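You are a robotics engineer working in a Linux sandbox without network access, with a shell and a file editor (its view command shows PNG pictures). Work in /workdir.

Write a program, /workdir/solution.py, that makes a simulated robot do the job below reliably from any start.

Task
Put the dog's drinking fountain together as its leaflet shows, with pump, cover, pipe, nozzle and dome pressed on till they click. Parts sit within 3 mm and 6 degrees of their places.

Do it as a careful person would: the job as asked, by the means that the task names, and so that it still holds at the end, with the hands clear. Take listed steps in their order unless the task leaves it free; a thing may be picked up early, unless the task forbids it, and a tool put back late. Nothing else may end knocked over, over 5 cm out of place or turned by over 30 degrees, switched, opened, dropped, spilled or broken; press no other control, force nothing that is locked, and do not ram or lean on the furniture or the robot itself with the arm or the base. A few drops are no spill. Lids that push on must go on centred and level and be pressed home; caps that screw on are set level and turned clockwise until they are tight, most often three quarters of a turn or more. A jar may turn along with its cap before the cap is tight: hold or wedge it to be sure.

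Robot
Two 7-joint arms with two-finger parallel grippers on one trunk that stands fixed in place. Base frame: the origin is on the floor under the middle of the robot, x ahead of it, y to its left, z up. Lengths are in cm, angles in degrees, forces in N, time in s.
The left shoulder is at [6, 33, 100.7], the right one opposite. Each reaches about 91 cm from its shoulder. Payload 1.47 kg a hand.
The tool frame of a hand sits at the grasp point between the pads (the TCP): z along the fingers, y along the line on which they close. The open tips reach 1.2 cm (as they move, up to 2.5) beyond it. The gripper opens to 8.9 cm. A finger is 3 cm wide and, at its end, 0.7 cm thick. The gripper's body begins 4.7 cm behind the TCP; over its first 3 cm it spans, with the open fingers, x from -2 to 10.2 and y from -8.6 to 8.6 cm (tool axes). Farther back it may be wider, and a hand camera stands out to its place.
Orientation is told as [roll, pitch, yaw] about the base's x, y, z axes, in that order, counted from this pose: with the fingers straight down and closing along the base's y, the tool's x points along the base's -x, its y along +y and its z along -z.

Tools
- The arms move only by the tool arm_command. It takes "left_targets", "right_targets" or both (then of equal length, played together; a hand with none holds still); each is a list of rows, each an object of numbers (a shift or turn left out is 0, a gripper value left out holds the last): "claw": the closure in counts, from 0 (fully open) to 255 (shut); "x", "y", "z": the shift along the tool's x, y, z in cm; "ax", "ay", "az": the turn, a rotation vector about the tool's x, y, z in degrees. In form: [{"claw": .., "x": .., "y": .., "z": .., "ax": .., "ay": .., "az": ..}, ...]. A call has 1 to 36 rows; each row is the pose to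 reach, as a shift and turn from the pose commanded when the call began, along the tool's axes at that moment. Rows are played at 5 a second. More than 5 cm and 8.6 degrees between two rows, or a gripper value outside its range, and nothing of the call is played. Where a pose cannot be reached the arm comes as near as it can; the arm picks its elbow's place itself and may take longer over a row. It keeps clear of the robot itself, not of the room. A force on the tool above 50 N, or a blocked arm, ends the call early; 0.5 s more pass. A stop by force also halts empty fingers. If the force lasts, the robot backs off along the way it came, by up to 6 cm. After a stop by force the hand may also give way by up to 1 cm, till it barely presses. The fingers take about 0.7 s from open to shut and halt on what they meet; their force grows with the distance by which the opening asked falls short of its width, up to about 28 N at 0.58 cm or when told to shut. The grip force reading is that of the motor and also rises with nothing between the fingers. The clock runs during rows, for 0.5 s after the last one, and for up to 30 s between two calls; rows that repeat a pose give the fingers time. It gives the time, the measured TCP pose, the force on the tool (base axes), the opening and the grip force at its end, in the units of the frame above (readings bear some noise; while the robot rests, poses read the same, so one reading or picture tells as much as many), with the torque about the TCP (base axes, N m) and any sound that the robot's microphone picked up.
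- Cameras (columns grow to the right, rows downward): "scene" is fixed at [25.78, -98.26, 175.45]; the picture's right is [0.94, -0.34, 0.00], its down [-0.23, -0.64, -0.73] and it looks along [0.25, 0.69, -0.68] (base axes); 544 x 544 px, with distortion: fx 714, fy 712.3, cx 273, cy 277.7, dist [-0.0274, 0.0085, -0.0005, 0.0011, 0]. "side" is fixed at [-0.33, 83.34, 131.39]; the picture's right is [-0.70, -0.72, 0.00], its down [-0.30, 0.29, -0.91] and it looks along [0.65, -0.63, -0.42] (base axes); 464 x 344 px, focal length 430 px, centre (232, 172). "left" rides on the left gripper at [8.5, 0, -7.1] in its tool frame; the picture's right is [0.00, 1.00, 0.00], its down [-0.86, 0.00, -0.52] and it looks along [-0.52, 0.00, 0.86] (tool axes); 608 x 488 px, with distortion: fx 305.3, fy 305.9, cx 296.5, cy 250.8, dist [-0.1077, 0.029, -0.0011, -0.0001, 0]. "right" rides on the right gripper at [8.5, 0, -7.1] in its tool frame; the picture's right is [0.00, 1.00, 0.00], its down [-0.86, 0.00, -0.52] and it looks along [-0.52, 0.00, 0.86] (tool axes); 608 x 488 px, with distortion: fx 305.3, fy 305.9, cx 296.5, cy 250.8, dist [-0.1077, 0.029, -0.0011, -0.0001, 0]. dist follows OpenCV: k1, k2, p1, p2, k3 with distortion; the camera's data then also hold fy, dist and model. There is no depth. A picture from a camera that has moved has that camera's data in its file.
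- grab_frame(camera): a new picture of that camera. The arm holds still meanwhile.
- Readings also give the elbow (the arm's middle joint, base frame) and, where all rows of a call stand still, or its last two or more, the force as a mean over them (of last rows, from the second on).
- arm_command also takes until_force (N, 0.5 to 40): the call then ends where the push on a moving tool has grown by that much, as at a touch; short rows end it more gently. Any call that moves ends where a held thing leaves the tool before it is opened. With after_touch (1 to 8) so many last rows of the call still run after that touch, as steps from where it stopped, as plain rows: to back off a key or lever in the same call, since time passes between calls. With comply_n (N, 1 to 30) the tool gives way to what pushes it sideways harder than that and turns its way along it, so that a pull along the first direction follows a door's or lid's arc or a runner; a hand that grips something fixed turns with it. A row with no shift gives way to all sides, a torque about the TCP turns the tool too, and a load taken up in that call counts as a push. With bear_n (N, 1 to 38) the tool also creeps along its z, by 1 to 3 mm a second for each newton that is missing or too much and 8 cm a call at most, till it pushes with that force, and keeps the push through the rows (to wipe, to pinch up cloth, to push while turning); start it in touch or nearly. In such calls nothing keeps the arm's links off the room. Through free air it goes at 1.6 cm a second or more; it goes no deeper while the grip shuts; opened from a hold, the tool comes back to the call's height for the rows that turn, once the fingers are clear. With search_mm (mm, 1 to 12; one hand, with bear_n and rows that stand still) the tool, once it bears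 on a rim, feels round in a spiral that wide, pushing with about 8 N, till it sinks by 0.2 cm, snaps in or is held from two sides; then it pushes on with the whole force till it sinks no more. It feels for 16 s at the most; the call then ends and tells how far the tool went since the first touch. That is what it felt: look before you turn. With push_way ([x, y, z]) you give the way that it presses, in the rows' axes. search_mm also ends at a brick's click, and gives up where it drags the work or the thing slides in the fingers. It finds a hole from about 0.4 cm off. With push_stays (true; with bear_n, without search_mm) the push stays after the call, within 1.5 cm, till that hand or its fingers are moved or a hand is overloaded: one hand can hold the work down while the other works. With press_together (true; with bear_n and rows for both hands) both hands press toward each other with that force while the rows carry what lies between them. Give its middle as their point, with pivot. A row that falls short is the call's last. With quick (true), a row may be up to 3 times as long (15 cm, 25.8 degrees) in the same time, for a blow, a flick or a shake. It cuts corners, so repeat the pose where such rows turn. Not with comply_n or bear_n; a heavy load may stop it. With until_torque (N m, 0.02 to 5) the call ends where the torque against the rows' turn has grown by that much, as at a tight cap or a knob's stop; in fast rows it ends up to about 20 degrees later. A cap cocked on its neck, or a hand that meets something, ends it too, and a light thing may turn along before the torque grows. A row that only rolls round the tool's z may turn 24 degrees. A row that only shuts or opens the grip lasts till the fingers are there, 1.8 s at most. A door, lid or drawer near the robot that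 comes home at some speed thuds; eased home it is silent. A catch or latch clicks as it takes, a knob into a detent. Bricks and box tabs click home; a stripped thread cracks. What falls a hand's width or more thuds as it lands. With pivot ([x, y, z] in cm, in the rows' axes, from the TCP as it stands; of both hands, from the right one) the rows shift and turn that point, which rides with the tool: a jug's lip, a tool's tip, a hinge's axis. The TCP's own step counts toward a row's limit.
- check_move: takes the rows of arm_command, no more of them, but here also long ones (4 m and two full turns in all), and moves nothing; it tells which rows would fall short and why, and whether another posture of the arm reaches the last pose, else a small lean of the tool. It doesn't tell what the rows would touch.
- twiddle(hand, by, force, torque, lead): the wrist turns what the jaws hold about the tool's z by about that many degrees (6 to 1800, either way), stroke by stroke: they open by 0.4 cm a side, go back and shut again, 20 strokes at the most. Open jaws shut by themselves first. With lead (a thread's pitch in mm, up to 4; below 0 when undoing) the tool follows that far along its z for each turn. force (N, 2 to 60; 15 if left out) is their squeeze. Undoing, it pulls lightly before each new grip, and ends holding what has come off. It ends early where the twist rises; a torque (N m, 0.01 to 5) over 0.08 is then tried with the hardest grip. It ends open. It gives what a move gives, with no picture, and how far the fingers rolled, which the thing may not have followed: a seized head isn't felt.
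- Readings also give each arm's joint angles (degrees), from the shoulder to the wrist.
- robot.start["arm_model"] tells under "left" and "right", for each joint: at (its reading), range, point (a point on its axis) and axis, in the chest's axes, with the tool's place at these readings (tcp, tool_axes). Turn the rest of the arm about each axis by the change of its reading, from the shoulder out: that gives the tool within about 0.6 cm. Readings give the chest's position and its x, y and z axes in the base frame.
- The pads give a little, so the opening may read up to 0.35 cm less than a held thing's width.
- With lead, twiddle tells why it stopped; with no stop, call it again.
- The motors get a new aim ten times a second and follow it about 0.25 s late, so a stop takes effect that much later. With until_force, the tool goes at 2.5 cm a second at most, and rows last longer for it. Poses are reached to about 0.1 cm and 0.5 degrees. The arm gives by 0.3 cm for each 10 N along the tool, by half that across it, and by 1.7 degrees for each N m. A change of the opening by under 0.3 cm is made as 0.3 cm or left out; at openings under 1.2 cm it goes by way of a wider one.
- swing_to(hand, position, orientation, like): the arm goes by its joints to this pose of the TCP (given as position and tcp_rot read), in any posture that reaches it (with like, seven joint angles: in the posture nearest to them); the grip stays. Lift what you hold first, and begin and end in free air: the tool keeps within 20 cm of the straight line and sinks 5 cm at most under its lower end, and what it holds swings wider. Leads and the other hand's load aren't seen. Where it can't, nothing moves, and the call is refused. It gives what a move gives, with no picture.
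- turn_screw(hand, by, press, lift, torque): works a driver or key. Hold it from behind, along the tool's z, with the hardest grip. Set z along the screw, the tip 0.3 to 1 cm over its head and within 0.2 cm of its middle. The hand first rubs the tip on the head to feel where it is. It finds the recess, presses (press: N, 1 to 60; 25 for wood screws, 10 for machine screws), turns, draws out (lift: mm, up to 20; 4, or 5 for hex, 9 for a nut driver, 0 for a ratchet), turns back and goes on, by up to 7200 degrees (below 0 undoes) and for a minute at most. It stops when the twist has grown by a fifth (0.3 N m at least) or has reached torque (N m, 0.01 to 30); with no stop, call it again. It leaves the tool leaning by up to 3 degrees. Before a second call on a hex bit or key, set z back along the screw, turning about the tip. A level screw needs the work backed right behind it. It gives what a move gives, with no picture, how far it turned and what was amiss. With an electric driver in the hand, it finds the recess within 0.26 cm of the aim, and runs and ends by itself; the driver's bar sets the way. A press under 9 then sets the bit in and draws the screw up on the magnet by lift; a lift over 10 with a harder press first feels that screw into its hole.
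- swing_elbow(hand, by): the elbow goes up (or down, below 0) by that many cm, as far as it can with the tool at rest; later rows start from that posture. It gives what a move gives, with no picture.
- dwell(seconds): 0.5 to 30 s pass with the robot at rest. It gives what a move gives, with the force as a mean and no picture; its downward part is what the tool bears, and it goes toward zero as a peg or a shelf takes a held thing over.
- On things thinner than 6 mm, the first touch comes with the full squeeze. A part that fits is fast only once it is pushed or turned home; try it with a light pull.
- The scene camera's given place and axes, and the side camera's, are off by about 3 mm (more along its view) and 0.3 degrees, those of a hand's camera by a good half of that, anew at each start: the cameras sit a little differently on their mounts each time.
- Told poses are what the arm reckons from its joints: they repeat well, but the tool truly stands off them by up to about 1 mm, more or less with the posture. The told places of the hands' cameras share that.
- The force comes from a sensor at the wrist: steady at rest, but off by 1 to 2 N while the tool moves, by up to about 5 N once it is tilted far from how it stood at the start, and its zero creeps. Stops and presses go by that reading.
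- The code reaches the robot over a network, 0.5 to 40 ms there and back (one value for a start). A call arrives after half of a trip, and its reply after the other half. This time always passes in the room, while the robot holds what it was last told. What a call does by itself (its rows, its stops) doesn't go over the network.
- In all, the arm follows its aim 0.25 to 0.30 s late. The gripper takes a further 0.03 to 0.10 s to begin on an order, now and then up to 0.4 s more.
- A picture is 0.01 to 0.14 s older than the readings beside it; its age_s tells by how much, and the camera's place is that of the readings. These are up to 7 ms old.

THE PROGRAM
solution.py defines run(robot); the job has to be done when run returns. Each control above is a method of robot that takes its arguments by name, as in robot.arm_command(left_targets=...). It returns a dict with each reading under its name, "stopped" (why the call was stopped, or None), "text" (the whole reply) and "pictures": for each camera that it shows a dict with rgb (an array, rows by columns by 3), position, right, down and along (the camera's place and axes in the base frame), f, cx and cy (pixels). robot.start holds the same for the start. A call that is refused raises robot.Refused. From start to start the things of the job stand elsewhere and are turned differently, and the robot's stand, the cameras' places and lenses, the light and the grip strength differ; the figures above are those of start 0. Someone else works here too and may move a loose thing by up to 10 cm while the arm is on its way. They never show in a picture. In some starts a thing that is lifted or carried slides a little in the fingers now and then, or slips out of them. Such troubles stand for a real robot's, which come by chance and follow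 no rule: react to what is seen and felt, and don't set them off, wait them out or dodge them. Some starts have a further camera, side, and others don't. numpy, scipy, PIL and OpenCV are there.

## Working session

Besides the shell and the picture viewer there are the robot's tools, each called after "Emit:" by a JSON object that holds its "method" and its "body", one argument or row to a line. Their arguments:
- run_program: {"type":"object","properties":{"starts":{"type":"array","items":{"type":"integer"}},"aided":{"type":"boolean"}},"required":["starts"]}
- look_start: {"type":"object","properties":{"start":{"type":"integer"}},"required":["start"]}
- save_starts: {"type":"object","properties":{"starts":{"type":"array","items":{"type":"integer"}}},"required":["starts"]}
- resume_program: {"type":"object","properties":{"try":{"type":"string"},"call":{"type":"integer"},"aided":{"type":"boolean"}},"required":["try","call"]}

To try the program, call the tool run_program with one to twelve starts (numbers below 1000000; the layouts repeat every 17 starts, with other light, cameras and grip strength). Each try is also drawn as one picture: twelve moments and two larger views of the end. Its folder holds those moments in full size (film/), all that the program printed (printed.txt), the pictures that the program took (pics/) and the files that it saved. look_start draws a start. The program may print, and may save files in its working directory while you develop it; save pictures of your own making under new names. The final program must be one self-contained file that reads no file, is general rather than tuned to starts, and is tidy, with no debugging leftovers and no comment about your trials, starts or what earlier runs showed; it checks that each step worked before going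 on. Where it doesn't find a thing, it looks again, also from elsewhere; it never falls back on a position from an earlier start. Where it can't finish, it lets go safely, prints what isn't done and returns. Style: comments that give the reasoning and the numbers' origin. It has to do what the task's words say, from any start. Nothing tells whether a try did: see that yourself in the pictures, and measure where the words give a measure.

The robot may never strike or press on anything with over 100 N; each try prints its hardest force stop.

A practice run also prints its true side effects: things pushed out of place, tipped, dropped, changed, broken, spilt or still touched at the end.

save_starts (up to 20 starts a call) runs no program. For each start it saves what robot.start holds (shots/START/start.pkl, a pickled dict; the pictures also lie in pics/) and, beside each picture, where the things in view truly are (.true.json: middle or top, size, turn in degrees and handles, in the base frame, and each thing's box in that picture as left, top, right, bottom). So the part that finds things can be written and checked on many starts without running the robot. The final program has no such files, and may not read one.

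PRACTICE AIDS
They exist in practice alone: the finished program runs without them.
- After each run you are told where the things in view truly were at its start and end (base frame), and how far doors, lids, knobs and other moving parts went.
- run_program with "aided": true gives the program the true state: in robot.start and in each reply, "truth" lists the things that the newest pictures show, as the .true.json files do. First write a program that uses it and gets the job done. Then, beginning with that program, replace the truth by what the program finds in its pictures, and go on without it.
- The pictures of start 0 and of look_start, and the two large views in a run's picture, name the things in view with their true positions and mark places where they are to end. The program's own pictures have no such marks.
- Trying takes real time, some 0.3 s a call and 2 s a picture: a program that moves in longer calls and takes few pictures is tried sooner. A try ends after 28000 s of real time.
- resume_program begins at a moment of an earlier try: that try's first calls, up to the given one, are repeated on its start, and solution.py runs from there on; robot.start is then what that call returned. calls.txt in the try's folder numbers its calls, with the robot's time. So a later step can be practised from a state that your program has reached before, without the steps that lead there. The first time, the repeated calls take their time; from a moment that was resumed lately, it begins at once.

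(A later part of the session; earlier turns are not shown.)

```bash
cd /workdir; cat src/d_scene.py
```

```text
# ---------------------------------------------------------------------------------------------
# What is known of the table and the things on it.
# ---------------------------------------------------------------------------------------------

CELL = 0.25
GRID = np.moveaxis(np.mgrid[25:120:CELL, -90:90:CELL], 0, -1)   # the map: all that the arms reach
# A true match scores 0.5 to 0.9 from nearby and a chance match up to 0.4. So a new thing has to do well,
# while one that is expected only has to do fairly.
SURE, FAIR = 0.45, 0.3


def cells(points):
    index = np.round((points[..., :2] - GRID[0, 0]) / CELL).astype(int)
    return tuple(np.moveaxis(np.clip(index, 0, np.array(GRID.shape[:2]) - 1), -1, 0))


def cover(points):
    """The map cells within the outline of some points."""
    corners = cv2.convexHull(np.stack(cells(points)[::-1], 1).astype(np.int32))
    return cv2.fillConvexPoly(np.zeros(GRID.shape[:2], np.uint8), corners, 1) > 0


def room_in(mask):
    """For each map cell of a mask, the distance to the mask's border."""
    return cv2.distanceTransform(mask.astype(np.uint8), cv2.DIST_L2, cv2.DIST_MASK_PRECISE) * CELL


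def wide_part(mask, radius):
    """What a disc of that radius can sweep within a mask."""
    return room_in(room_in(mask) < radius) < radius


def widened(heights, margin):
    return cv2.dilate(heights, cv2.getStructuringElement(cv2.MORPH_ELLIPSE, (2 * round(margin / CELL) + 1,) * 2))


def resting(kind, lean):
    """The pose of a kind that rests at height 0 with its middle over the origin and its axis leaning to +x."""
    pose = turn(Y * lean) @ shift(*-kind.body.middle)
    return raised(pose, -carry(pose, kind.body.corners)[:, 2].min())


def lean_of(thing):
    return angle_between(thing.axis, Z)


def is_lying(thing):
    return 25 < lean_of(thing) < 155


def facing_skin(picture, body, pose):
    """Some points on the side of a body that is turned to the camera."""
    eye, skin, normals = carry(inverse(pose), picture.eye), body.skin[:300], body.normals[:300]
    return carry(pose, skin[(unit(eye - skin) * normals).sum(1) > 0.35])


def rate(thing, pictures, others=()):
    """How well the pictures bear a thing out (0 to about 0.8), and the most of it that one could show."""
    scores, shares = [], []
    for picture in pictures:
        sight = Sight(picture, thing.kind.body, thing.pose, others)
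        skin = facing_skin(picture, thing.kind.body, thing.pose)
        pixels = picture.project(skin[picture.shows(skin, others)])
        seen = picture.sample(picture.open_view, pixels).sum()
        painted = picture.sample(picture.colours[thing.kind.colour], pixels).sum() / seen if seen > 3 else 1.0
        # Bores and shade hide up to 40 % of a part's paint.
        scores.append(sight.match(thing.pose, np.zeros((1, 3)), 0.6)[0] * min(1, painted / 0.6) / thing.kind.clarity)
        shares.append(sight.share)
    return np.average(scores, weights=np.square(shares) + 1e-6), max(shares)


def hold_in(picture, load):
    """The part in the fingers as a picture shows it, with its pose in the tool frame."""
    body, tool = load.kind.body, picture.tool
    if load.kind is FOAM:
        tool = tool @ np.diag([1, min(1, (picture.opening + 0.1) / width_of(FOAM)), 1, 1])     # squeezed oval
    pose = tool @ load.pose
    # Where it shows as expected, its distance is known better from how it was taken than from its size,
    # and so is the lean of a small part: 1 degree moves its edges by less than a pixel.
    kept, free = (Thing(load.kind, refine([(body, pose)], [picture], [0.1, 0.1, 0, lean, lean, lean],
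                                          axes=picture.axes.T) @ pose) for lean in (1.0 * (body.reach > 4), 2.0))
    kept.score = rate(kept, [picture])[0]
    trials = [kept]
    if kept.score < FAIR or length(kept.middle - carry(pose, body.middle)) > 0.15 or gap(free.pose, pose)[1] > 4:
        # It has slid between the pads, or swung about them.
        tip = tool @ shift(0, 0, 1.7)
        for angle in range(-24, 25, 8):
            slid = tip @ turn(Y * angle) @ inverse(tip) @ pose
            slid = align([(body, slid)], [picture], lattice(1.0, 0.08, tool[:3, 0], tool[:3, 2])) @ slid
            slid = refine([(body, slid)], [picture], [0.2, 0.05, 0.2, 1, 5, 1], axes=tool[:3, :3]) @ slid
            trials.append(Thing(load.kind, slid, rate(Thing(load.kind, slid), [picture])[0] - 0.05))
    best = max(trials, key=lambda thing: thing.score)
    return Thing(load.kind, inverse(tool) @ best.pose, best.score)


def guesses(kind, lean, picture, area, level):
    """Tries a kind in every turn at every place where the picture shows its colour."""
    body = kind.body
    period = kind.repeat if lean % 180 == 0 else 180 if kind.reversible else 360
    # The turns are so close that no point of it is more than 0.35 cm from where it is in one of them.
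    count = max(1, int(np.ceil(np.radians(period) * body.reach / 0.7)))
    poses = [turn(Z * period * k / count) @ resting(kind, lean) for k in range(count)]
    pixel = (picture.eye[2] - level) / picture.focal[0]
    painted = picture.colours[kind.colour] * picture.spare
    solid = np.maximum(painted, 0.8 * (picture.open_view - picture.colours["table"]) * picture.spare)

    stride = 2 if body.radius > 5 else 1
    places = GRID[::stride, ::stride][area[::stride, ::stride]]
    places = np.c_[places, np.full(len(places), level)]
    nearby = cv2.blur(painted, (int(2 * body.radius / pixel) + 1,) * 2)
    places = places[picture.sample(nearby, picture.project(places + carry(poses[0], body.middle))) > 0.15]

    # First by outline, which is cheap: filled inside and clear around. Within a tile a thing looks the same.
    tiles = np.unique(np.floor(places[:, :2] / (6 * stride)), axis=0, return_inverse=True)[1].ravel()
    trials = []
    for tile in np.unique(tiles):
        centre = places[tiles == tile].mean(0)
        shifts = places[tiles == tile] - centre
        moves = picture.project(centre + carry(poses[0], body.middle) + shifts)
        moves = (moves - moves.mean(0))[:, None]
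        for pose in poses:
            pose = shift(*centre) @ pose
            inside = picture.project(facing_skin(picture, body, pose))
            rim = cv2.convexHull(picture.project(carry(pose, body.corners[::3])).astype(np.float32))[:, 0]
            rim = rim + unit(rim - rim.mean(0)) * 0.7 / pixel
            filled = picture.sample(solid, inside[:30] + moves).mean(1)
            fit = np.where(filled > 0.65, filled - 0.3 * picture.sample(solid, rim[::2] + moves).mean(1), 0)
            if fit.max() > 0:
                trials.append((fit.max(), pose, shifts[fit > fit.max() - 0.15]))

    # Then by edges. An outline says less of a small thing, so more of its trials go on.
    for _, pose, shifts in sorted(trials, key=lambda trial: -trial[0])[:int(4 + 500 / body.reach ** 2)]:
        sight = Sight(picture, body, pose)
        scores = sight.match(pose, shifts, max(0.6, round(0.3 * stride / pixel) / 2)) * min(1, 1.5 * sight.share)
        yield Thing(kind, shift(*shifts[scores.argmax()]) @ pose, scores.max())


class Scene:
    def __init__(self, level):
        self.level = level                              # the table's height
        self.loose = []                                 # things that lie about
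        self.stack = []                                 # the basin and what has been fitted, in order
        self.leads = {}                                 # for a missing kind, the places worth a closer look
        self.bare = np.zeros(GRID.shape[:2], bool)      # where the table's top has been seen, or a part on it

    def of_kind(self, kind):
        return [thing for thing in self.loose if thing.kind is kind]

    def bodies(self, without=()):
        return [(thing.kind.body, thing.pose) for thing in self.stack + self.loose if thing not in without]

    def map_table(self, pictures):
        points = np.dstack([GRID, np.full(self.bare.shape, self.level)])
        for picture in pictures:
            plain = picture.colours["table"] * (length(picture.edge_field(1.0)) < 0.45)
            self.bare |= wide_part(picture.sample(plain, picture.project(points)) > 0.9, 1.5)

    def top(self):
        """The table's extent. Floor and paper can have its colour, but an edge parts them from it."""
        pieces, _ = ndimage.label(wide_part(self.bare, 1.5))
        return cover(GRID[pieces == pieces[cells(self.stack[0].middle)] if self.stack else pieces > 0])

    def foreign(self, radius=2.0):
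        """Where something wide stands that is no known part (the leaflet, a plant), or nothing was seen."""
        past_front_edge = np.maximum.accumulate(self.top(), 0)
        return wide_part(past_front_edge & ~self.bare, radius)

    def heights(self, things, with_foreign=False):
        """The height of what stands on each map cell, widened by a cell; 0 where nothing does."""
        heights = np.zeros(self.bare.shape, np.float32)
        if with_foreign and self.stack:
            # The leaflet leans back by 26 degrees and is 28 cm high; 15 degrees are counted on.
            foreign = self.foreign()
            heights[:] = foreign * (self.level + np.minimum(4 + np.cumsum(foreign, 0) * CELL * 3.7, 28))
        for thing in things:
            points = carry(thing.pose, np.r_[thing.kind.body.skin, thing.kind.body.corners])
            np.maximum.at(heights, cells(points), points[:, 2])
        return widened(heights, CELL)

    def account(self, pictures):
        """Marks what the known things explain, so that nothing else is seen into it."""
        for picture in pictures:
            claimed = np.zeros(picture.spare.shape, np.uint8)
            for thing in self.stack + self.loose:
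                mask = picture.silhouette(thing.kind.body, thing.pose)
                if thing.kind not in (BASIN, STAND):
                    claimed |= mask
                elif mask.any():
                    # Other things may rest on these, so only their edges are theirs.
                    points = Sight(picture, thing.kind.body, thing.pose).points
                    for pixel in picture.project(carry(thing.pose, points[length(points[:, :2]) > 1])):
                        cv2.circle(claimed, pixel.round().astype(int), 2, 1, -1)
            picture.spare = 1 - cv2.dilate(claimed, np.ones((3, 3))).astype(np.float32)

    def settle(self, thing, pictures, height=0.4):
        """Fits a roughly placed thing to the pictures and gives its score; None if they can't show it."""
        others = self.bodies(without=[thing] + self.of_kind(STAND))
        lean = 8 if is_lying(thing) and height else 0
        freedom = [1, 1, height, lean, lean, 20 if is_lying(thing) or thing.kind.repeat else 0]
        thing.pose = refine([(thing.kind.body, thing.pose)], pictures, freedom, others, (4, 2.5, 2)) @ thing.pose
        thing.score, share = rate(thing, pictures, others)
        return thing.score if share > 0.5 else None

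    def rested(self, thing):
        """A thing's pose when it is let down on what lies under it: a picture tells its height and lean poorly."""
        pose = thing.pose
        for lean in thing.kind.leans:
            if abs(lean - lean_of(thing)) < 6.5:
                level = turn(np.cross(Z, heading(bearing(thing.axis))) * (lean - lean_of(thing)))
                pose = shift(*thing.middle) @ level @ shift(*-thing.middle) @ thing.pose
        points = carry(pose, thing.kind.body.corners)
        foot = points[:, 2].min()
        floors = self.heights([other for other in self.stack + self.of_kind(STAND) if other is not thing])
        under = np.maximum(floors[cells(points[points[:, 2] < foot + 0.3])], self.level)
        under = under[np.abs(under - foot) < 1.5]
        return raised(pose, np.median(under) - foot if len(under) else 0)

    def confirm(self, thing, picture, closely=False):
        """Fits a known thing to a new picture. False if that shows that the thing isn't there."""
        kind, first, trials = thing.kind, thing.pose, []
        poses = [first]
        if closely and is_lying(thing):
            # From afar the two ends of a small thing look alike, and so do its ways of leaning.
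            spot = shift(*thing.middle[:2], carry(first, kind.body.corners)[:, 2].min())
            poses += [spot @ turn(Z * (bearing(thing.axis) + half)) @ resting(kind, lean)
                      for half in (0, 180)[:2 - kind.reversible] for lean in (65, *kind.leans)]
        for thing.pose in poses:
            pose = self.rested(thing)
            others = self.bodies(without=[thing] + self.of_kind(STAND))
            thing.pose = align([(kind.body, pose)], [picture], lattice(1.0, 0.12, X, Y), others) @ pose
            if is_lying(thing):
                self.settle(thing, [picture], height=0.2)
            thing.pose = self.rested(thing)
            trials.append((self.settle(thing, [picture], height=0), thing.pose))
        score, pose = max(trials, key=lambda trial: trial[0] or 0)
        thing.pose = pose if score and score > FAIR else first
        return score is None or score > FAIR

    def locate_stack(self, pictures):
        """Fits the fountain to the pictures as one body. False if they don't show it."""
        basin = self.stack[0]
        for span, step, blur in ((1.0, 0.12, 1.5), (12, 0.3, 3.0)):
            motion = align([(BASIN.body, basin.pose)], pictures, lattice(span, step, X, Y), self.bodies([basin]), blur)
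            motion = refine([(BASIN.body, motion @ basin.pose)], pictures, [0.5, 0.5, 0, 0, 0, 0],
                            [(thing.kind.body, motion @ thing.pose) for thing in self.stack[1:]]) @ motion
            basin.score, share = rate(Thing(BASIN, motion @ basin.pose), pictures,
                                      [(thing.kind.body, motion @ thing.pose) for thing in self.stack[1:]])
            if basin.score > FAIR:
                break
        else:
            return False
        # The next part goes on the last ones, so they have the last word. The holder may have turned.
        guides = [thing for thing in self.stack if thing.kind is PIPE or thing in self.stack[-2:]]
        guides = guides[len(guides) > 1 and guides[0] is basin:]
        motion = refine([(thing.kind.body, motion @ thing.pose) for thing in guides], pictures,
                        [0.1, 0.1, 0, 0, 0, 5 * any(thing.kind is HOLDER for thing in guides)],
                        [(thing.kind.body, motion @ thing.pose) for thing in self.stack if thing not in guides]) @ motion
        for thing in self.stack:
            thing.pose = motion @ thing.pose
        return True

    def clashes(self, thing):
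        """Whether a thing would take up the room of a known one."""
        for other in self.stack + self.loose:
            if other.kind is BASIN:
                if apart(thing.middle, other.middle) < 2.5:
                    return True
            elif STAND not in (thing.kind, other.kind) and length(thing.middle - other.middle) < 2:
                return True
        return False

    def lose(self, thing):
        (self.loose if thing in self.loose else self.stack).remove(thing)
        self.leads[thing.kind] = [thing.middle]

    def search(self, kind, pictures):
        """Looks for one more thing of a kind, first in the posture in which it usually rests."""
        leans = [90, 0] if kind is NOZZLE else [0] + [90] * bool(kind.leans)
        leans += [180] * (not kind.reversible and kind not in (BASIN, STAND))
        area = (room_in(self.top()) > 0.5) & (room_in(~self.foreign(kind.body.radius + 2)) > 1)
        area &= apart(np.abs(GRID), SHOULDER) < 88
        self.account(pictures)
        found, doubtful = [], []
        for lean in leans:
            trials = [(guess, picture) for picture in pictures
                      for guess in guesses(kind, lean, picture, area, self.level) if not self.clashes(guess)]
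            trials.sort(key=lambda trial: -trial[0].score)
            if kind is PIPE and lean == 0:
                trials[:0] = [(Thing(PIPE, raised(stand.pose, STAND_TOP)), pictures[-1]) for stand in self.of_kind(STAND)]
            for guess, picture in trials[:8]:
                if self.settle(guess, [picture]):
                    doubtful.append((guess.score * (1.5 if lean == leans[0] else 1), guess.middle))
                    if (self.settle(guess, pictures) or 0) > SURE:
                        found.append(guess)
            if any(thing.score > SURE + 0.1 for thing in found):
                break
        for picture in pictures:
            picture.spare = np.ones_like(picture.spare)
        if not found:
            leads = self.leads.setdefault(kind, [])
            for score, place in sorted(doubtful, key=lambda entry: -entry[0]):
                if score > FAIR and len(leads) < 4 and all(apart(place, lead) > 8 for lead in leads):
                    leads.append(place)
            return None
        best = max(found, key=lambda thing: thing.score)
        best.pose = self.rested(best)
        self.settle(best, pictures, height=0)
        (self.stack if kind is BASIN else self.loose).append(best)
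        self.bare |= room_in(~cover(carry(best.pose, kind.body.corners))) < 1
        return best
```

```bash
cd /workdir; cat src/f_plan.py; cat tmp/z_dev.py; cat tmp/z_bench.py; cat tmp/mkres.py; head -c 1500 tmp/z_res.py
```

```text
# ---------------------------------------------------------------------------------------------
# Planning: which arm takes a part, how, and whether it is set down on the way.
# All approaches are vertical, so a hand that is clear of the height map has a clear way there.
# ---------------------------------------------------------------------------------------------

PICK_GAP, RELEASE_GAP = 1.5, 1.1    # how much wider than a part the fingers are as they come and as they go
LIFT = 5.0                          # the straight way up from the table: enough to draw the pipe off its peg
TURNS = np.array([turn(Z * angle) for angle in range(0, 360, 15)])
# The underside of the wrist, a ball of 6 cm, with 1 cm to spare.
WRIST = np.array([(x, y, -np.sqrt(49 - x * x - y * y)) for x, y, _ in lattice(6, 2, X, Y) if x * x + y * y < 49])


def pad_outline(tool, opening):
    """Points round the pad, brought into the plane midway between the fingers."""
    x, z = PAD.solids[0].outline.walk(0.05)[0].T
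    return carry(tool, np.c_[x, 0 * x, z + tip_of(opening)])


def lowered_to(height, tool, opening):
    return raised(tool, height - pad_outline(tool, opening)[:, 2].min())


def hold_of(pad, lines, bottom, top):
    """The pads touch along upright lines; the length of the shortest."""
    spans = [np.clip(pad[np.abs(pad[:, 0] - x) < 0.04, 2], bottom, top) for x in lines]
    return min(np.ptp(span) if len(span) else 0 for span in spans)


def wall_grasps(kind):
    """Across a round wall, at any angle to the axis that the part's ways of resting call for."""
    (_, bottom, top), width = kind.wall, width_of(kind)
    tilts = [10, 19, 27, 33, 40, 50, 60] + [75, 90, 110, 130] * bool(kind.leans)
    for tilt, ahead, depth in product([0, *tilts, *np.negative(tilts)], (0, 0.25, 0.5, 0.9), (0.75, 1.15, 1.6, 2.2, 3)):
        tool = shift(ahead * np.sign(tilt), 0, 0) @ leaning(0, tilt) @ shift(0, 0, -tip_of(width))
        tool = lowered_to(top - depth, tool, width)
        # The part may turn out to stand 0.3 cm off, either way.
        hold = hold_of(pad_outline(tool, width), (-0.3, 0.3), bottom, top)
        if hold > 0.45 and (tilt or not ahead):
            yield tool, 0.6 / hold


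def filter_grasps():
    top, width = FILTER.body.height, width_of(FILTER)
    for side, azimuth in product((1, -1), (0, 180)):
        # Square on. A pad over the notch would wedge in it, so the pads lie beside it, and their
        # inner corners have to be on the filter, or its arc is squeezed out from under them.
        for tilt, depth in product((0, 8, 13, 20, 35), (0.7, 0.95, 1.12, 1.45)):
            tool = lowered_to(top - depth, leaning(azimuth, tilt), width)
            pad = pad_outline(tool, width)
            corners = carry(tool, np.array([[x, 0, tip_of(width) - PAD_CORNER] for x in (-1.05, 1.05)]))
            if corners[np.argmin(side * corners[:, 0]), 2] < top - 0.13:
                inner = (side * pad[pad[:, 2] < top, 0]).min()
                yield shift(side * (1.55 - inner), 0.3 + width / 2, 0) @ tool, 0.5 / depth + tilt / 60
        # Aslant, from the arc to a corner of the notch: to fetch one that lies far off and broadside on.
        for slant, tilt in product((30, 45), (25, 35, 45)):
            corner = carry(turn(Z * -side * slant), np.array([-side * 1.57, 0.3, 0]))
            tool = lowered_to(0.25, leaning(azimuth, tilt), 5.4 - corner[1])
            pad = pad_outline(tool, 5.4 - corner[1])
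            aside = -corner[0] - side * (side * pad[pad[:, 2] < top, 0]).max()
            if hold_of(pad + aside * X, (0, corner[0]), 0, top) > 0.6:
                yield turn(Z * side * slant) @ shift(aside, (5.4 + corner[1]) / 2, 0) @ tool, 2.0


@cache
def grasps(kind):
    """Tool poses in a part's own frame, and for each a cost that grows as the hold gets shorter."""
    return tuple(np.array(column) for column in zip(*(wall_grasps(kind) if kind.wall else filter_grasps())))


@cache
def hand_skin(width, spread):
    """Points all over a hand that is to close on `width`, and the height each has to keep over what lies below."""
    points, margins = [], []
    for body, pose in hand_bodies(width + spread) + [(FLANGE, np.eye(4))]:
        if body is PAD:
            # The tips swing forward as the fingers close.
            cloud, spacing = carry(raised(pose, tip_of(width) - tip_of(width + spread)), body.corners), 0.3
        else:
            cloud, spacing = carry(pose, np.r_[body.corners, body.skin]), 2.0 if body is FLANGE else 1.2
        points.append(cloud[np.unique(np.round(cloud / spacing), axis=0, return_index=True)[1]])
        margins += [0.2 if body is PAD else 0.6] * len(points[-1])
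    return np.concatenate(points), np.array(margins)


class Room:
    """What a hand has to keep clear of. It may come close to the `near` things; others cost extra."""
    BERTHS = ((0.6, 0.8), (1.2, 0.4), (2.0, 0.2))   # a sideways distance, and the cost of going nearer

    def __init__(self, scene, near, without=()):
        others = scene.heights([t for t in scene.stack + scene.loose if t not in [*near, *without]], with_foreign=True)
        self.heights = np.maximum(np.maximum(others, scene.heights(near)), scene.level)
        self.berths = [(widened(others, distance), cost) for distance, cost in self.BERTHS]

    def shortfall(self, tools, fingers):
        """How much higher the hand would have to be."""
        skin, margins = hand_skin(*fingers)
        points = carry(tools, skin)
        return (self.heights[cells(points)] + margins - points[..., 2]).max(-1)

    def cost(self, tools, fingers, slack):
        cost = np.where(self.shortfall(tools, fingers) <= slack, 0, np.inf)
        points = carry(tools[cost == 0], hand_skin(*fingers)[0][::2])
        below = cells(points)
        cost[cost == 0] = sum(extra * (heights[below] > points[..., 2]).any(1) for heights, extra in self.berths)
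        return cost

    def wrist_cost(self, wrists):
        points = wrists[..., None, :] + WRIST
        return np.where((self.heights[cells(points)] < points[..., 2]).all(-1), 0, np.inf)


@dataclass
class Site:
    """The poses in which a part is or may be put, and how the hand has to come and go there."""
    room: Room
    poses: np.ndarray
    fingers: tuple          # the width that they close on, and how much wider they open
    lift: float = LIFT      # the height of the vertical approach
    slack: float = 0.0      # how much higher the hand may stop
    is_seat: bool = False


class Planner:
    DETOUR = 1.0    # the cost of setting a part down on the way
    EASY = 2.2      # a direct way that costs less is taken without looking for others

    def __init__(self, arms, scene):
        self.arms, self.scene = arms, scene
        self.failed = []    # arms with tool poses that they could not reach

    def effort(self, arm, tools, lift, reserve):
        """An upright hand near the middle of its range sees best and reaches most truly.

        With a `reserve` of 1 the limits leave room for what only shows once the part is in the hand;
        below 0 they eat into the margins, as a last resort.
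        """
        tilt = np.degrees(np.arccos(np.clip(-tools[..., 2, 2], -1, 1)))
        twist, stretch, above = np.abs(arm.twist(tools)), arm.stretch(tools), arm.stretch(raised(tools, lift))
        cost = (tilt / 50 + np.maximum(tilt - 35, 0) / 25 + twist / 400 + np.maximum(twist - 135, 0) / 50
                + np.maximum(np.maximum(stretch, above) - 61.5, 0) / 5 + np.maximum(32 - stretch, 0) / 10
                + np.maximum(-tools[..., 2, 0], 0))     # the camera hangs under the hand
        possible = ((tilt < 68 - 6 * reserve) & (twist < 168 - 6 * reserve) & (stretch > 22)
                    & (np.maximum(stretch + 0.5, above) < STRAIGHT - 0.2 - 0.7 * reserve))
        for pose in (pose for other, pose in self.failed if other is arm):
            possible &= (length(place_of(tools) - place_of(pose)) > 3) | (
                np.abs(tools[..., :3, :3] - pose[:3, :3]).max((-1, -2)) > 0.22)
        return np.where(possible, cost, np.inf)

    def ways(self, site, tools, reserve=1):
        """For each arm and grasp, the least cost of working at a site, and the part's pose for it."""
        hands = site.poses[:, None] @ tools
        costs = np.array([self.effort(arm, hands, site.lift, reserve) + site.room.wrist_cost(arm.wrist(hands))
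                          for arm in self.arms])
        for k in range(len(hands)):
            possible = np.isfinite(costs[:, k]).any(0)
            costs[:, k, possible] += site.room.cost(hands[k, possible], site.fingers, site.slack + 0.3 * (1 - reserve))
        return costs.min(1), site.poses[costs.argmin(1)]

    def site_of(self, thing):
        kind, pose = thing.kind, thing.pose
        if is_lying(thing):
            # Rolled so that in one of the turns the fingers close level.
            pose = shift(*place_of(pose)) @ turn(Z * bearing(thing.axis)) @ turn(Y * lean_of(thing))
        poses = pose @ (TURNS if kind.wall else TURNS[:1])
        if kind.reversible and is_lying(thing):
            poses = np.r_[poses, poses @ shift(0, 0, kind.body.height) @ turn(Y * 180)]
        return Site(Room(self.scene, [thing] + self.scene.stack[1:]), poses, (width_of(kind), PICK_GAP))

    def seat(self, kind):
        stack = self.scene.stack
        poses = raised(stack[0].pose, kind.seat) @ TURNS
        if kind is FILTER and stack[-1].kind is HOLDER:
            poses = raised(stack[-1].pose, FILTER.seat - HOLDER.seat) @ TURNS[::12]
        elif kind is FILTER:
            poses = stack[-1].pose @ TURNS[12:13]
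        lift = max(thing.kind.seat + thing.kind.body.height for thing in stack) + 1.2 - kind.seat
        return Site(Room(self.scene, stack[1:]), poses, (width_of(kind), RELEASE_GAP), lift, kind.drop, True)

    def stops(self, kind, lying, without=()):
        """For each of up to six free spots, at best such as both arms reach easily: its sites, upright first."""
        scene, room = self.scene, Room(self.scene, [], without)
        free = room_in(scene.top() & (room.heights <= scene.level + 0.01))
        farther = np.max([apart(GRID, arm.shoulder) for arm in self.arms], 0)
        merit = np.where(free > kind.body.reach + 2, np.minimum(free, kind.body.reach + 6) - 0.15 * farther, -np.inf)
        # The heading of a filter, or of a part on its side, decides how it can be taken up again.
        groups = [TURNS @ resting(kind, 0)] if kind.wall else list(TURNS[:, None] @ resting(kind, 0))
        groups += [turned @ resting(kind, 90) @ TURNS[::12] for turned in TURNS[::2] if lying and kind.leans]
        for _ in range(6):
            if np.isinf(merit.max()):
                return
            spot = GRID[np.unravel_index(merit.argmax(), merit.shape)]
            merit[apart(GRID, spot) < 9] = -np.inf
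            yield [Site(room, shift(*spot, scene.level) @ poses, (width_of(kind), PICK_GAP)) for poses in groups]

    def route(self, thing):
        """The first leg of the cheapest way to the seat: the arm, the thing's pose and grasp, and where it goes."""
        tools, holds = grasps(thing.kind)
        seat = self.seat(thing.kind)
        (here, poses), there = self.ways(self.site_of(thing), tools), self.ways(seat, tools)[0]
        if np.isinf(here.min()):
            here, poses = self.ways(self.site_of(thing), tools, reserve=-0.8)
        options = [(here + holds + there, seat)]
        if options[0][0].min() > self.EASY:
            for sites in self.stops(thing.kind, lean_of(thing) > 25, without=[thing]):
                stays = [self.ways(site, tools)[0] for site in sites]
                onwards = [self.DETOUR + (stay + holds + there).min() for stay in stays]
                for site, stay, onward in zip(sites, stays, onwards):
                    by_upright = self.DETOUR + (stay + holds + stays[0]).min() + onwards[0]
                    options.append((here + holds + stay + min(onward, by_upright), site))
        costs, site = min(options, key=lambda option: option[0].min())
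        if np.isinf(costs.min()):
            raise Trouble("there is no way to bring it to its place")
        arm, grasp = np.unravel_index(costs.argmin(), costs.shape)
        return self.arms[arm], poses[arm, grasp], tools[grasp], site

    def placing(self, arm, held, sites):
        """The best of the sites for a part that is held in this way, and the part's pose there."""
        index = self.arms.index(arm)
        options = [(costs[index, 0], site, poses[index, 0]) for site in sites
                   for costs, poses in [self.ways(site, inverse(held)[None], reserve=0)]]
        cost, site, pose = min(options, key=lambda option: option[0], default=(np.inf, None, None))
        if np.isinf(cost):
            raise Trouble("there is no way to put it down as it is held")
        return site, pose

    def pressing(self, point, opening, preferred):
        """An arm and a tool pose with the lowest corners of the fingertips on a point of the fountain."""
        tools = [leaning(0, tilt) for tilt in (0, 8, 16, 24, 32)]
        pads = [pad_outline(tool, opening) for tool in tools]
        tools = np.array([shift(*-pad[pad[:, 2] < pad[:, 2].min() + 0.01].mean(0)) @ tool for tool, pad in zip(tools, pads)])
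        # The tips are meant to touch, so their margin is given up.
        site = Site(Room(self.scene, self.scene.stack[1:]), shift(*point) @ TURNS, (opening, 0), lift=3, slack=0.35)
        costs, poses = self.ways(site, tools)
        costs += [[0 if arm is preferred else 0.35] for arm in self.arms]
        if np.isinf(costs.min()):
            raise Trouble("there is no way to press it home")
        arm, index = np.unravel_index(costs.argmin(), costs.shape)
        return self.arms[arm], poses[arm, index] @ tools[index]


# ---- dev hooks
import pickle, time, traceback, builtins
LOG=open('log.txt','w')
def print(*a):
    builtins.print(*a,file=LOG,flush=True)
    if str(a[0]).startswith(('The ','Not ','Trace','{')): builtins.print(*a)
np.set_printoptions(precision=2, suppress=True, linewidth=200)
NAME={'fountain basin':BASIN,'peg stand':STAND,'pump':PUMP,'impeller':IMPELLER,'pump cover':COVER,'foam sleeve':FOAM,'riser pipe':PIPE,'slotted tower':TOWER,'filter holder':HOLDER,'charcoal filter':FILTER,'steel drinking plate':PLATE,'nozzle':NOZZLE,'splash dome':DOME}
DEV=dict(n=0,log=[],job=None,truth=[])
def err(th):
    c=[t for t in DEV['truth'] if NAME.get(t['name']) is th.kind]
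    if not c: return '?'
    m=th.middle if th.kind is not STAND else carry(th.pose,np.array([0,0,1.9]))
    t=min(c,key=lambda t:length(np.array(t['centre'])-m)); ax=turn(Z*t['yaw'])@turn(Y*t['tilt'])
    return f"e{m-t['centre']} a{angle_between(ax[:3,2],th.axis):.1f}"+(f" y{wrap(bearing(th.pose[:3,0])-t['yaw'],180):.1f}" if th.kind.repeat>=180 else '')
def show(p): return f"{place_of(p)} tilt{angle_between(p[:3,2],-Z):.0f} az{bearing(p[:3,0]):.0f}"
def hook(owner,name,after):
    f=owner[name] if isinstance(owner,dict) else getattr(owner,name)
    def g(*a,**k):
        t0=time.process_time(); r=f(*a,**k); s=after(r,*a,**k); dt=time.process_time()-t0
        if s: print(s+(f' cpu{dt:.0f}' if dt>2 else ''))
        return r
    owner.__setitem__(name,g) if isinstance(owner,dict) else setattr(owner,name,g)
def _pic(r,arm):
    DEV['n']+=1; DEV['truth']=arm.link.readings.get('truth') or []; j=DEV['job']; pk=lambda ts:[(t.kind.name,t.pose.copy()) for t in ts]
    DEV['log'].append(dict(n=DEV['n'],side=arm.side,tool=arm.pose,w=arm.opening,mount=arm.mount,tab=arm.table_colour,level=j.scene.level,stack=pk(j.scene.stack),loose=pk(j.scene.loose),load=pk([arm.load] if arm.load else []),truth=DEV['truth']))
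    DEV['tool']=arm.pose
    return f" pic{DEV['n']} {arm.side} t{arm.link.readings['t']:.0f} {show(arm.pose)} w{arm.opening}"
hook(Arm,'picture',_pic)
def _play(r,arm,rows,**k):
    o=arm.link.readings; h=o.pop('heard',None)
    if h or (r and 'as much as' not in r): return f"  !! t{o['t']:.0f} {arm.side} heard={h} stopped={r} {show(arm.pose)} w{arm.opening}"
hook(Arm,'play',_play)
hook(Arm,'nudge',lambda r,arm,s:f"     nudge {place_of(arm.pose)} F{arm.read('ft_force')} w{arm.opening}")
hook(Arm,'sink',lambda r,arm,p:f"   sink free={r} off{place_of(arm.pose)-place_of(p)}")
hook(Arm,'lower',lambda r,arm,p:f"   lower free={r} off{place_of(arm.pose)-place_of(p)} q{arm.read('joint angles').round()}")
hook(Arm,'grip',lambda r,arm,w:f"   grip {w:.1f} -> {arm.opening} {arm.read('grip_force')}N F{arm.read('ft_force')}" if arm.read('grip_force')>2 and arm.opening>.5 else None)
hook(Arm,'can_reach',lambda r,arm,p,l:None if r else f"  !! cannot reach {arm.side} {show(p)}")
hook(Scene,'search',lambda r,sc,k,p:f"  search {k.name}: "+(f"{r.score:.2f} {r.middle} lean{lean_of(r):.0f} {err(r)}" if r else 'none'))
hook(Scene,'confirm',lambda r,sc,t,p,closely=False:f"  confirm {t.kind.name} {r} {t.score:.2f} {t.middle} lean{lean_of(t):.0f} {err(t)}" if closely or not r else None)
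hook(Scene,'locate_stack',lambda r,sc,p:f"  stack {r} {sc.stack[0].score:.2f} {sc.stack[0].middle} {err(sc.stack[0])} top {err(sc.stack[-1])}")
hook(globals(),'hold_in',lambda r,p,l:f"  hold {r.score:.2f} d{place_of(r.pose)-place_of(l.pose)} r{rotation_of(r.pose@inverse(l.pose))} {err(Thing(r.kind,p.tool@r.pose))}")
hook(Planner,'route',lambda r,pl,t:f"ROUTE {t.kind.name} {r[0].side} {show(r[1]@r[2])} -> {'seat' if r[3].is_seat else place_of(r[3].poses[0])}")
hook(Job,'feel',lambda r,j,*a,**k:f"  FEEL {r:.2f} clicks={j.link.clicks} t{j.link.readings['t']:.0f}")
_move=Arm.move
def _m(s,*p,**k):
    q=s.read('joint angles'); p0=s.pose
    try: return _move(s,*p,**k)
    except Trouble:
        print('  !! MOVE',s.side,len(p),'from',show(p0),q,'to',show(p[-1]),'at',show(s.pose),s.read('joint angles'),' | '.join(l for l in s.link.readings['text'].split('\n') if not l.startswith(('left_','right_','chest','truth')))[:600]); raise
Arm.move=_m
_init=Job.__init__
def _i(s,r): _init(s,r); DEV['job']=s
Job.__init__=_i
_run=run
class Timed:
    def __init__(s,r): s.r=r; s.start=r.start; s.Refused=r.Refused; s.T={}
    def __getattr__(s,n):
        def f(**k):
            t0=time.time(); o=getattr(s.r,n)(**k); s.T[n]=round(s.T.get(n,0)+time.time()-t0,1); return o
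        return f
ATTEMPTS=3
def run(robot):
    t0=time.time(); robot=Timed(robot)
    try: _run(robot)
    except Exception: print(traceback.format_exc())
    print(robot.T,'real',round(time.time()-t0),'cpu',round(time.process_time()),'mounts',[a.mount for a in DEV['job'].arms],'level',DEV['job'].scene.level)
    pickle.dump(DEV['log'],open('log.pkl','wb'))

HOPS=HOPS[:7]
_insert=Job.insert
def _ins(s,pose,stop):
    DEV['hops']=DEV.get('hops',0)+1; r=_insert(s,pose,stop); print('  INSERT',r)
    if DEV['hops']==1: DEV['pose0']=pose
    if not r and DEV['hops']==7 and s.arm.load.kind in (NOZZLE,DOME):
        arm=s.arm; tool=DEV['pose0']@inverse(arm.load.pose); arm.move(raised(tool,1.7)); arm.sink(tool); arm.bear(18,tool[2,3]); r=True
        arm.picture(); print('The dev push',place_of(arm.pose)-place_of(tool),err(Thing(arm.load.kind,DEV['pose0'])))
    if r or DEV['hops']==7: DEV['hops']=0
    return r
Job.insert=_ins

def tr(name): return [{k:t[k] for k in ('centre','tilt','yaw')} for t in DEV['truth'] if t['name']==name]
def aim_at(job,kind):
    arm,scene=job.arm,job.scene
    site,pose=job.place_for([job.planner.seat(kind)])
    tool=raised(pose@inverse(arm.load.pose),site.lift)
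    job.travel(arm,shift(*-heading(bearing(tool[:3,0]))*(kind.body.radius+2))@tool)
    p=arm.picture(); p.add_to_hand(kind.body,p.tool@arm.load.pose); scene.locate_stack([p])
    pose=nearest(job.planner.seat(kind).poses,pose); tool=pose@inverse(arm.load.pose)
    job.travel(arm,raised(tool,site.lift)); arm.lower(raised(tool,kind.entry+1.2))
    return tool
def line(arm,tool,tag=''):
    print(f"   {tag} off{place_of(arm.pose)-place_of(tool)} w{arm.opening} g{arm.read('grip_force')} F{arm.read('ft_force')}")
def foam_bench(job):
    scene=job.scene
    job.pick(scene.of_kind(FOAM)[0]); arm=job.arm
    tool=aim_at(job,FOAM)
    for off,h in (((0,0,0),3.6),((0.25,0,0),3.6),((0,0.25,0),3.6),((-0.3,0,0),3.6),((0,-0.3,0),3.6),((0.2,0.2,0),4.0)):
        aim=tool@shift(*off)
        arm.move(raised(aim,4.4)); arm.picture(); print('TEST',off,h,tr('foam sleeve')); line(arm,tool)
        arm.move(raised(aim,h),step=0.3); line(arm,tool)
        arm.grip(5.35); line(arm,tool); arm.picture(); print('  opened',tr('foam sleeve'))
        z=tr('foam sleeve')[0]['centre'][2]
        if z>77.5:
            arm.grip(6.3); arm.picture(); print('  wider',tr('foam sleeve'))
            arm.move(raised(tool,5.5)); arm.grip(3.9); arm.sink(raised(tool,1.3)); line(arm,tool); arm.picture(); print('  pushed',tr('foam sleeve'))
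            arm.move(raised(arm.pose,1)); z=tr('foam sleeve')[0]['centre'][2]
            if z>77.6: return
        arm.grip(6.3); arm.move(tool); arm.grip(4.9); line(arm,tool,'regrip'); arm.move(raised(tool,4.4),step=0.5); line(arm,tool,'up')
def nozzle_bench(job):
    scene=job.scene
    job.pick(scene.of_kind(NOZZLE)[0]); arm=job.arm
    tool=aim_at(job,NOZZLE); job.look(); pose=nearest(job.planner.seat(NOZZLE).poses,tool@arm.load.pose); tool=pose@inverse(arm.load.pose)
    arm.sink(tool); arm.bear(15,tool[2,3]); line(arm,tool); arm.picture(); print(tr('nozzle'),tr('riser pipe'))
    scene.stack.append(Thing(NOZZLE,pose)); job.release(); arm.picture(); print(tr('nozzle'),tr('riser pipe'))
    job.link.clicks-=1
    job.feel(carry(pose,NOZZLE.face[1]),0,1.6,46,4); job.arm.picture(); print(tr('nozzle'),tr('riser pipe'))
def bench(job): (foam_bench if job.link.readings['t']<400 else nozzle_bench)(job)
# mkres.py run npic clicks [run npic clicks ...] -> tmp/z_res.py ; state as it was at picture npic
from dev import *
import base64,zlib
out={}
a=sys.argv[1:]
for run,n,t in zip(a[::3],a[1::3],a[2::3]):
    get=replay(run); n=int(n); d=get.L[n-1]
    sc=Scene(74.0); sc.map_table([get(k)[0] for k in range(1,7)])
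    for e in get.L[6:10]:
        for k,q in e['stack']+e['loose']: sc.bare|=room_in(~cover(carry(q,KINDS[k].body.corners)))<1
    arms={e['side']:(e['mount'],e['tab']) for e in get.L[6:]}
    out[float(t)]=dict(level=d['level'],stack=d['stack'],loose=d['loose'],bare=np.packbits(sc.bare),arms=arms)
open('/workdir/tmp/z_res.py','w').write('''
import base64,zlib
STATES=pickle.loads(zlib.decompress(base64.b64decode(%r)))
KINDS={k.name:k for k in NAME.values()}
def restored(robot):
    d=STATES[min(STATES,key=lambda t:abs(t-robot.start['t']))]; job=Job(robot); sc=job.scene
    sc.level=d['level']; sc.stack,sc.loose=([Thing(KINDS[k],q) for k,q in d[n]] for n in ('stack','loose'))
    sc.bare=np.unpackbits(d['bare'])[:sc.bare.size].reshape(sc.bare.shape)>0
    for a in job.arms: a.mount,a.table_colour=d['arms'][a.side]
    job.link.clicks=sum(t.kind.clicks for t in sc.stack); job.arm=max(job.arms,key=lambda a:gap(a.pose,a.home)[0])
    return job
def _run(robot): bench(restored(robot))
''' % base64.b64encode(zlib.compress(pickle.dumps(out))))

import base64,zlib
STATES=pickle.loads(zlib.decompress(base64.b64decode(b'eJztnXucFMWdwGecZRcVnBhF9E6ZxXgGvIQAQVHE6ZGFiOxJCC+DBnGBgVkY2GEfElDowQXWPUf5JIwElbgGUBFzp0ENwcBME4NoNC5GfMQk7qBGgngw6AmzOkxf16Pf3dXP0fC5/v3R011d/e3fVFf96lfV1VXJivv2VPt9QJalB1wXWZDj91M94tHbovF06ryFLQsSSwbNmNXQGB20oCXeXF/X2Fi3JJ2qbJpVF69rTK9Np3rAONzv7OYliSgIOW3Olen2u9rSE9MDagMp/8j0+PHjx7GcwE2trzk9s6bn9rU9hu1rnxhJr+bipXo0NdfNmp+eDu49s66pfmE6Fkj1mtEYndWwsKm5sWVWMweOVaaqFs5GGqxN1/pWpWv8M9PoPv7aitqK1elYT/ndY73U926vSR4CB+xR6oY6evG2sUMyTzDfmHDJ/YvClw16c1mobULk1Udv+tmvxg4JF3G8lT+/bMJ3l9SH59/8m8vX31ygXvmABfEzfcb+4QYuPPMRjnfLvA9Cr3B/ykeUPJXm1FidTlUkuKRLx/rE+oI/E7tA/ldCnKLPvRU/tPTXh6kplaM4XbooXtFHNzVBRdeh8OxOHI9X9NxrJ4eBops3XfrqXZm6zNKXn5s5ZX+ToOjz+8atHvqUaUV71i9IROPxaCNRWb1Ufe2JDXeQUvXX85beSErVgcN/9fH68yaZVfYMkKrVsxpuM1D3tzppy2eC+3HaZhRpy2eCjThtb1ek7b8DdaeaVTfKFbaGhqYozPu959THm6ON1bGG+GwD7YfMKHw4Z91H2fmPP0s//eqB7IgdN/yw/q1F4e0bJs9/u8eUyE9ROOXH8S66+popwzNLwmOapi69Z39NpH7esW/d/14o/Pl7X/Qf8QM6vBNrn6+svXyf+Sx8ZlNzNBqvTsTrmqNEfUuYv+lnpQ3pJeldL1x3+NC6Z2dmDp197ZgYMzEycHDlU2ctTV/D85ePeXztrReMC//pyLlLvnPLVcwtl8L44Y2/3wrCMzzvR1d/McyCvqcnonOrOWOzcDZR27e2DF3yyjVbqV4f3Zm5+rOj2U8OXPxJv5cnhb9ffWJF/+axkQoUTiUeR/Gu3bR+6srrE+HTto2sbFv73ciUH32w8vjKRIZJr79k64IJ4QNY2z6/WzjfgrbBWbG6xlkNdfFqlDGIOn/nrQv7/bb1p9Q5858b9HjpaPb+lvufmbTz8symMY+998K7EyLd82A49Z843phi5SUbBjVl/rE7/NpZb41hLtlx2rTz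hzWF3xnwfOPrgwZn/oF1PjZos4UcEZtK0vHK9x/87gf93qB+Ehi3P3j5EWogM/qNP9fNyLTPPfh574f+I7IShWdrcby7M5FX9myeF05FMt8a/PQVzNrEOZeMnbww/MCHj/d665yx4YNYx8O/GH2RhXTt3
```

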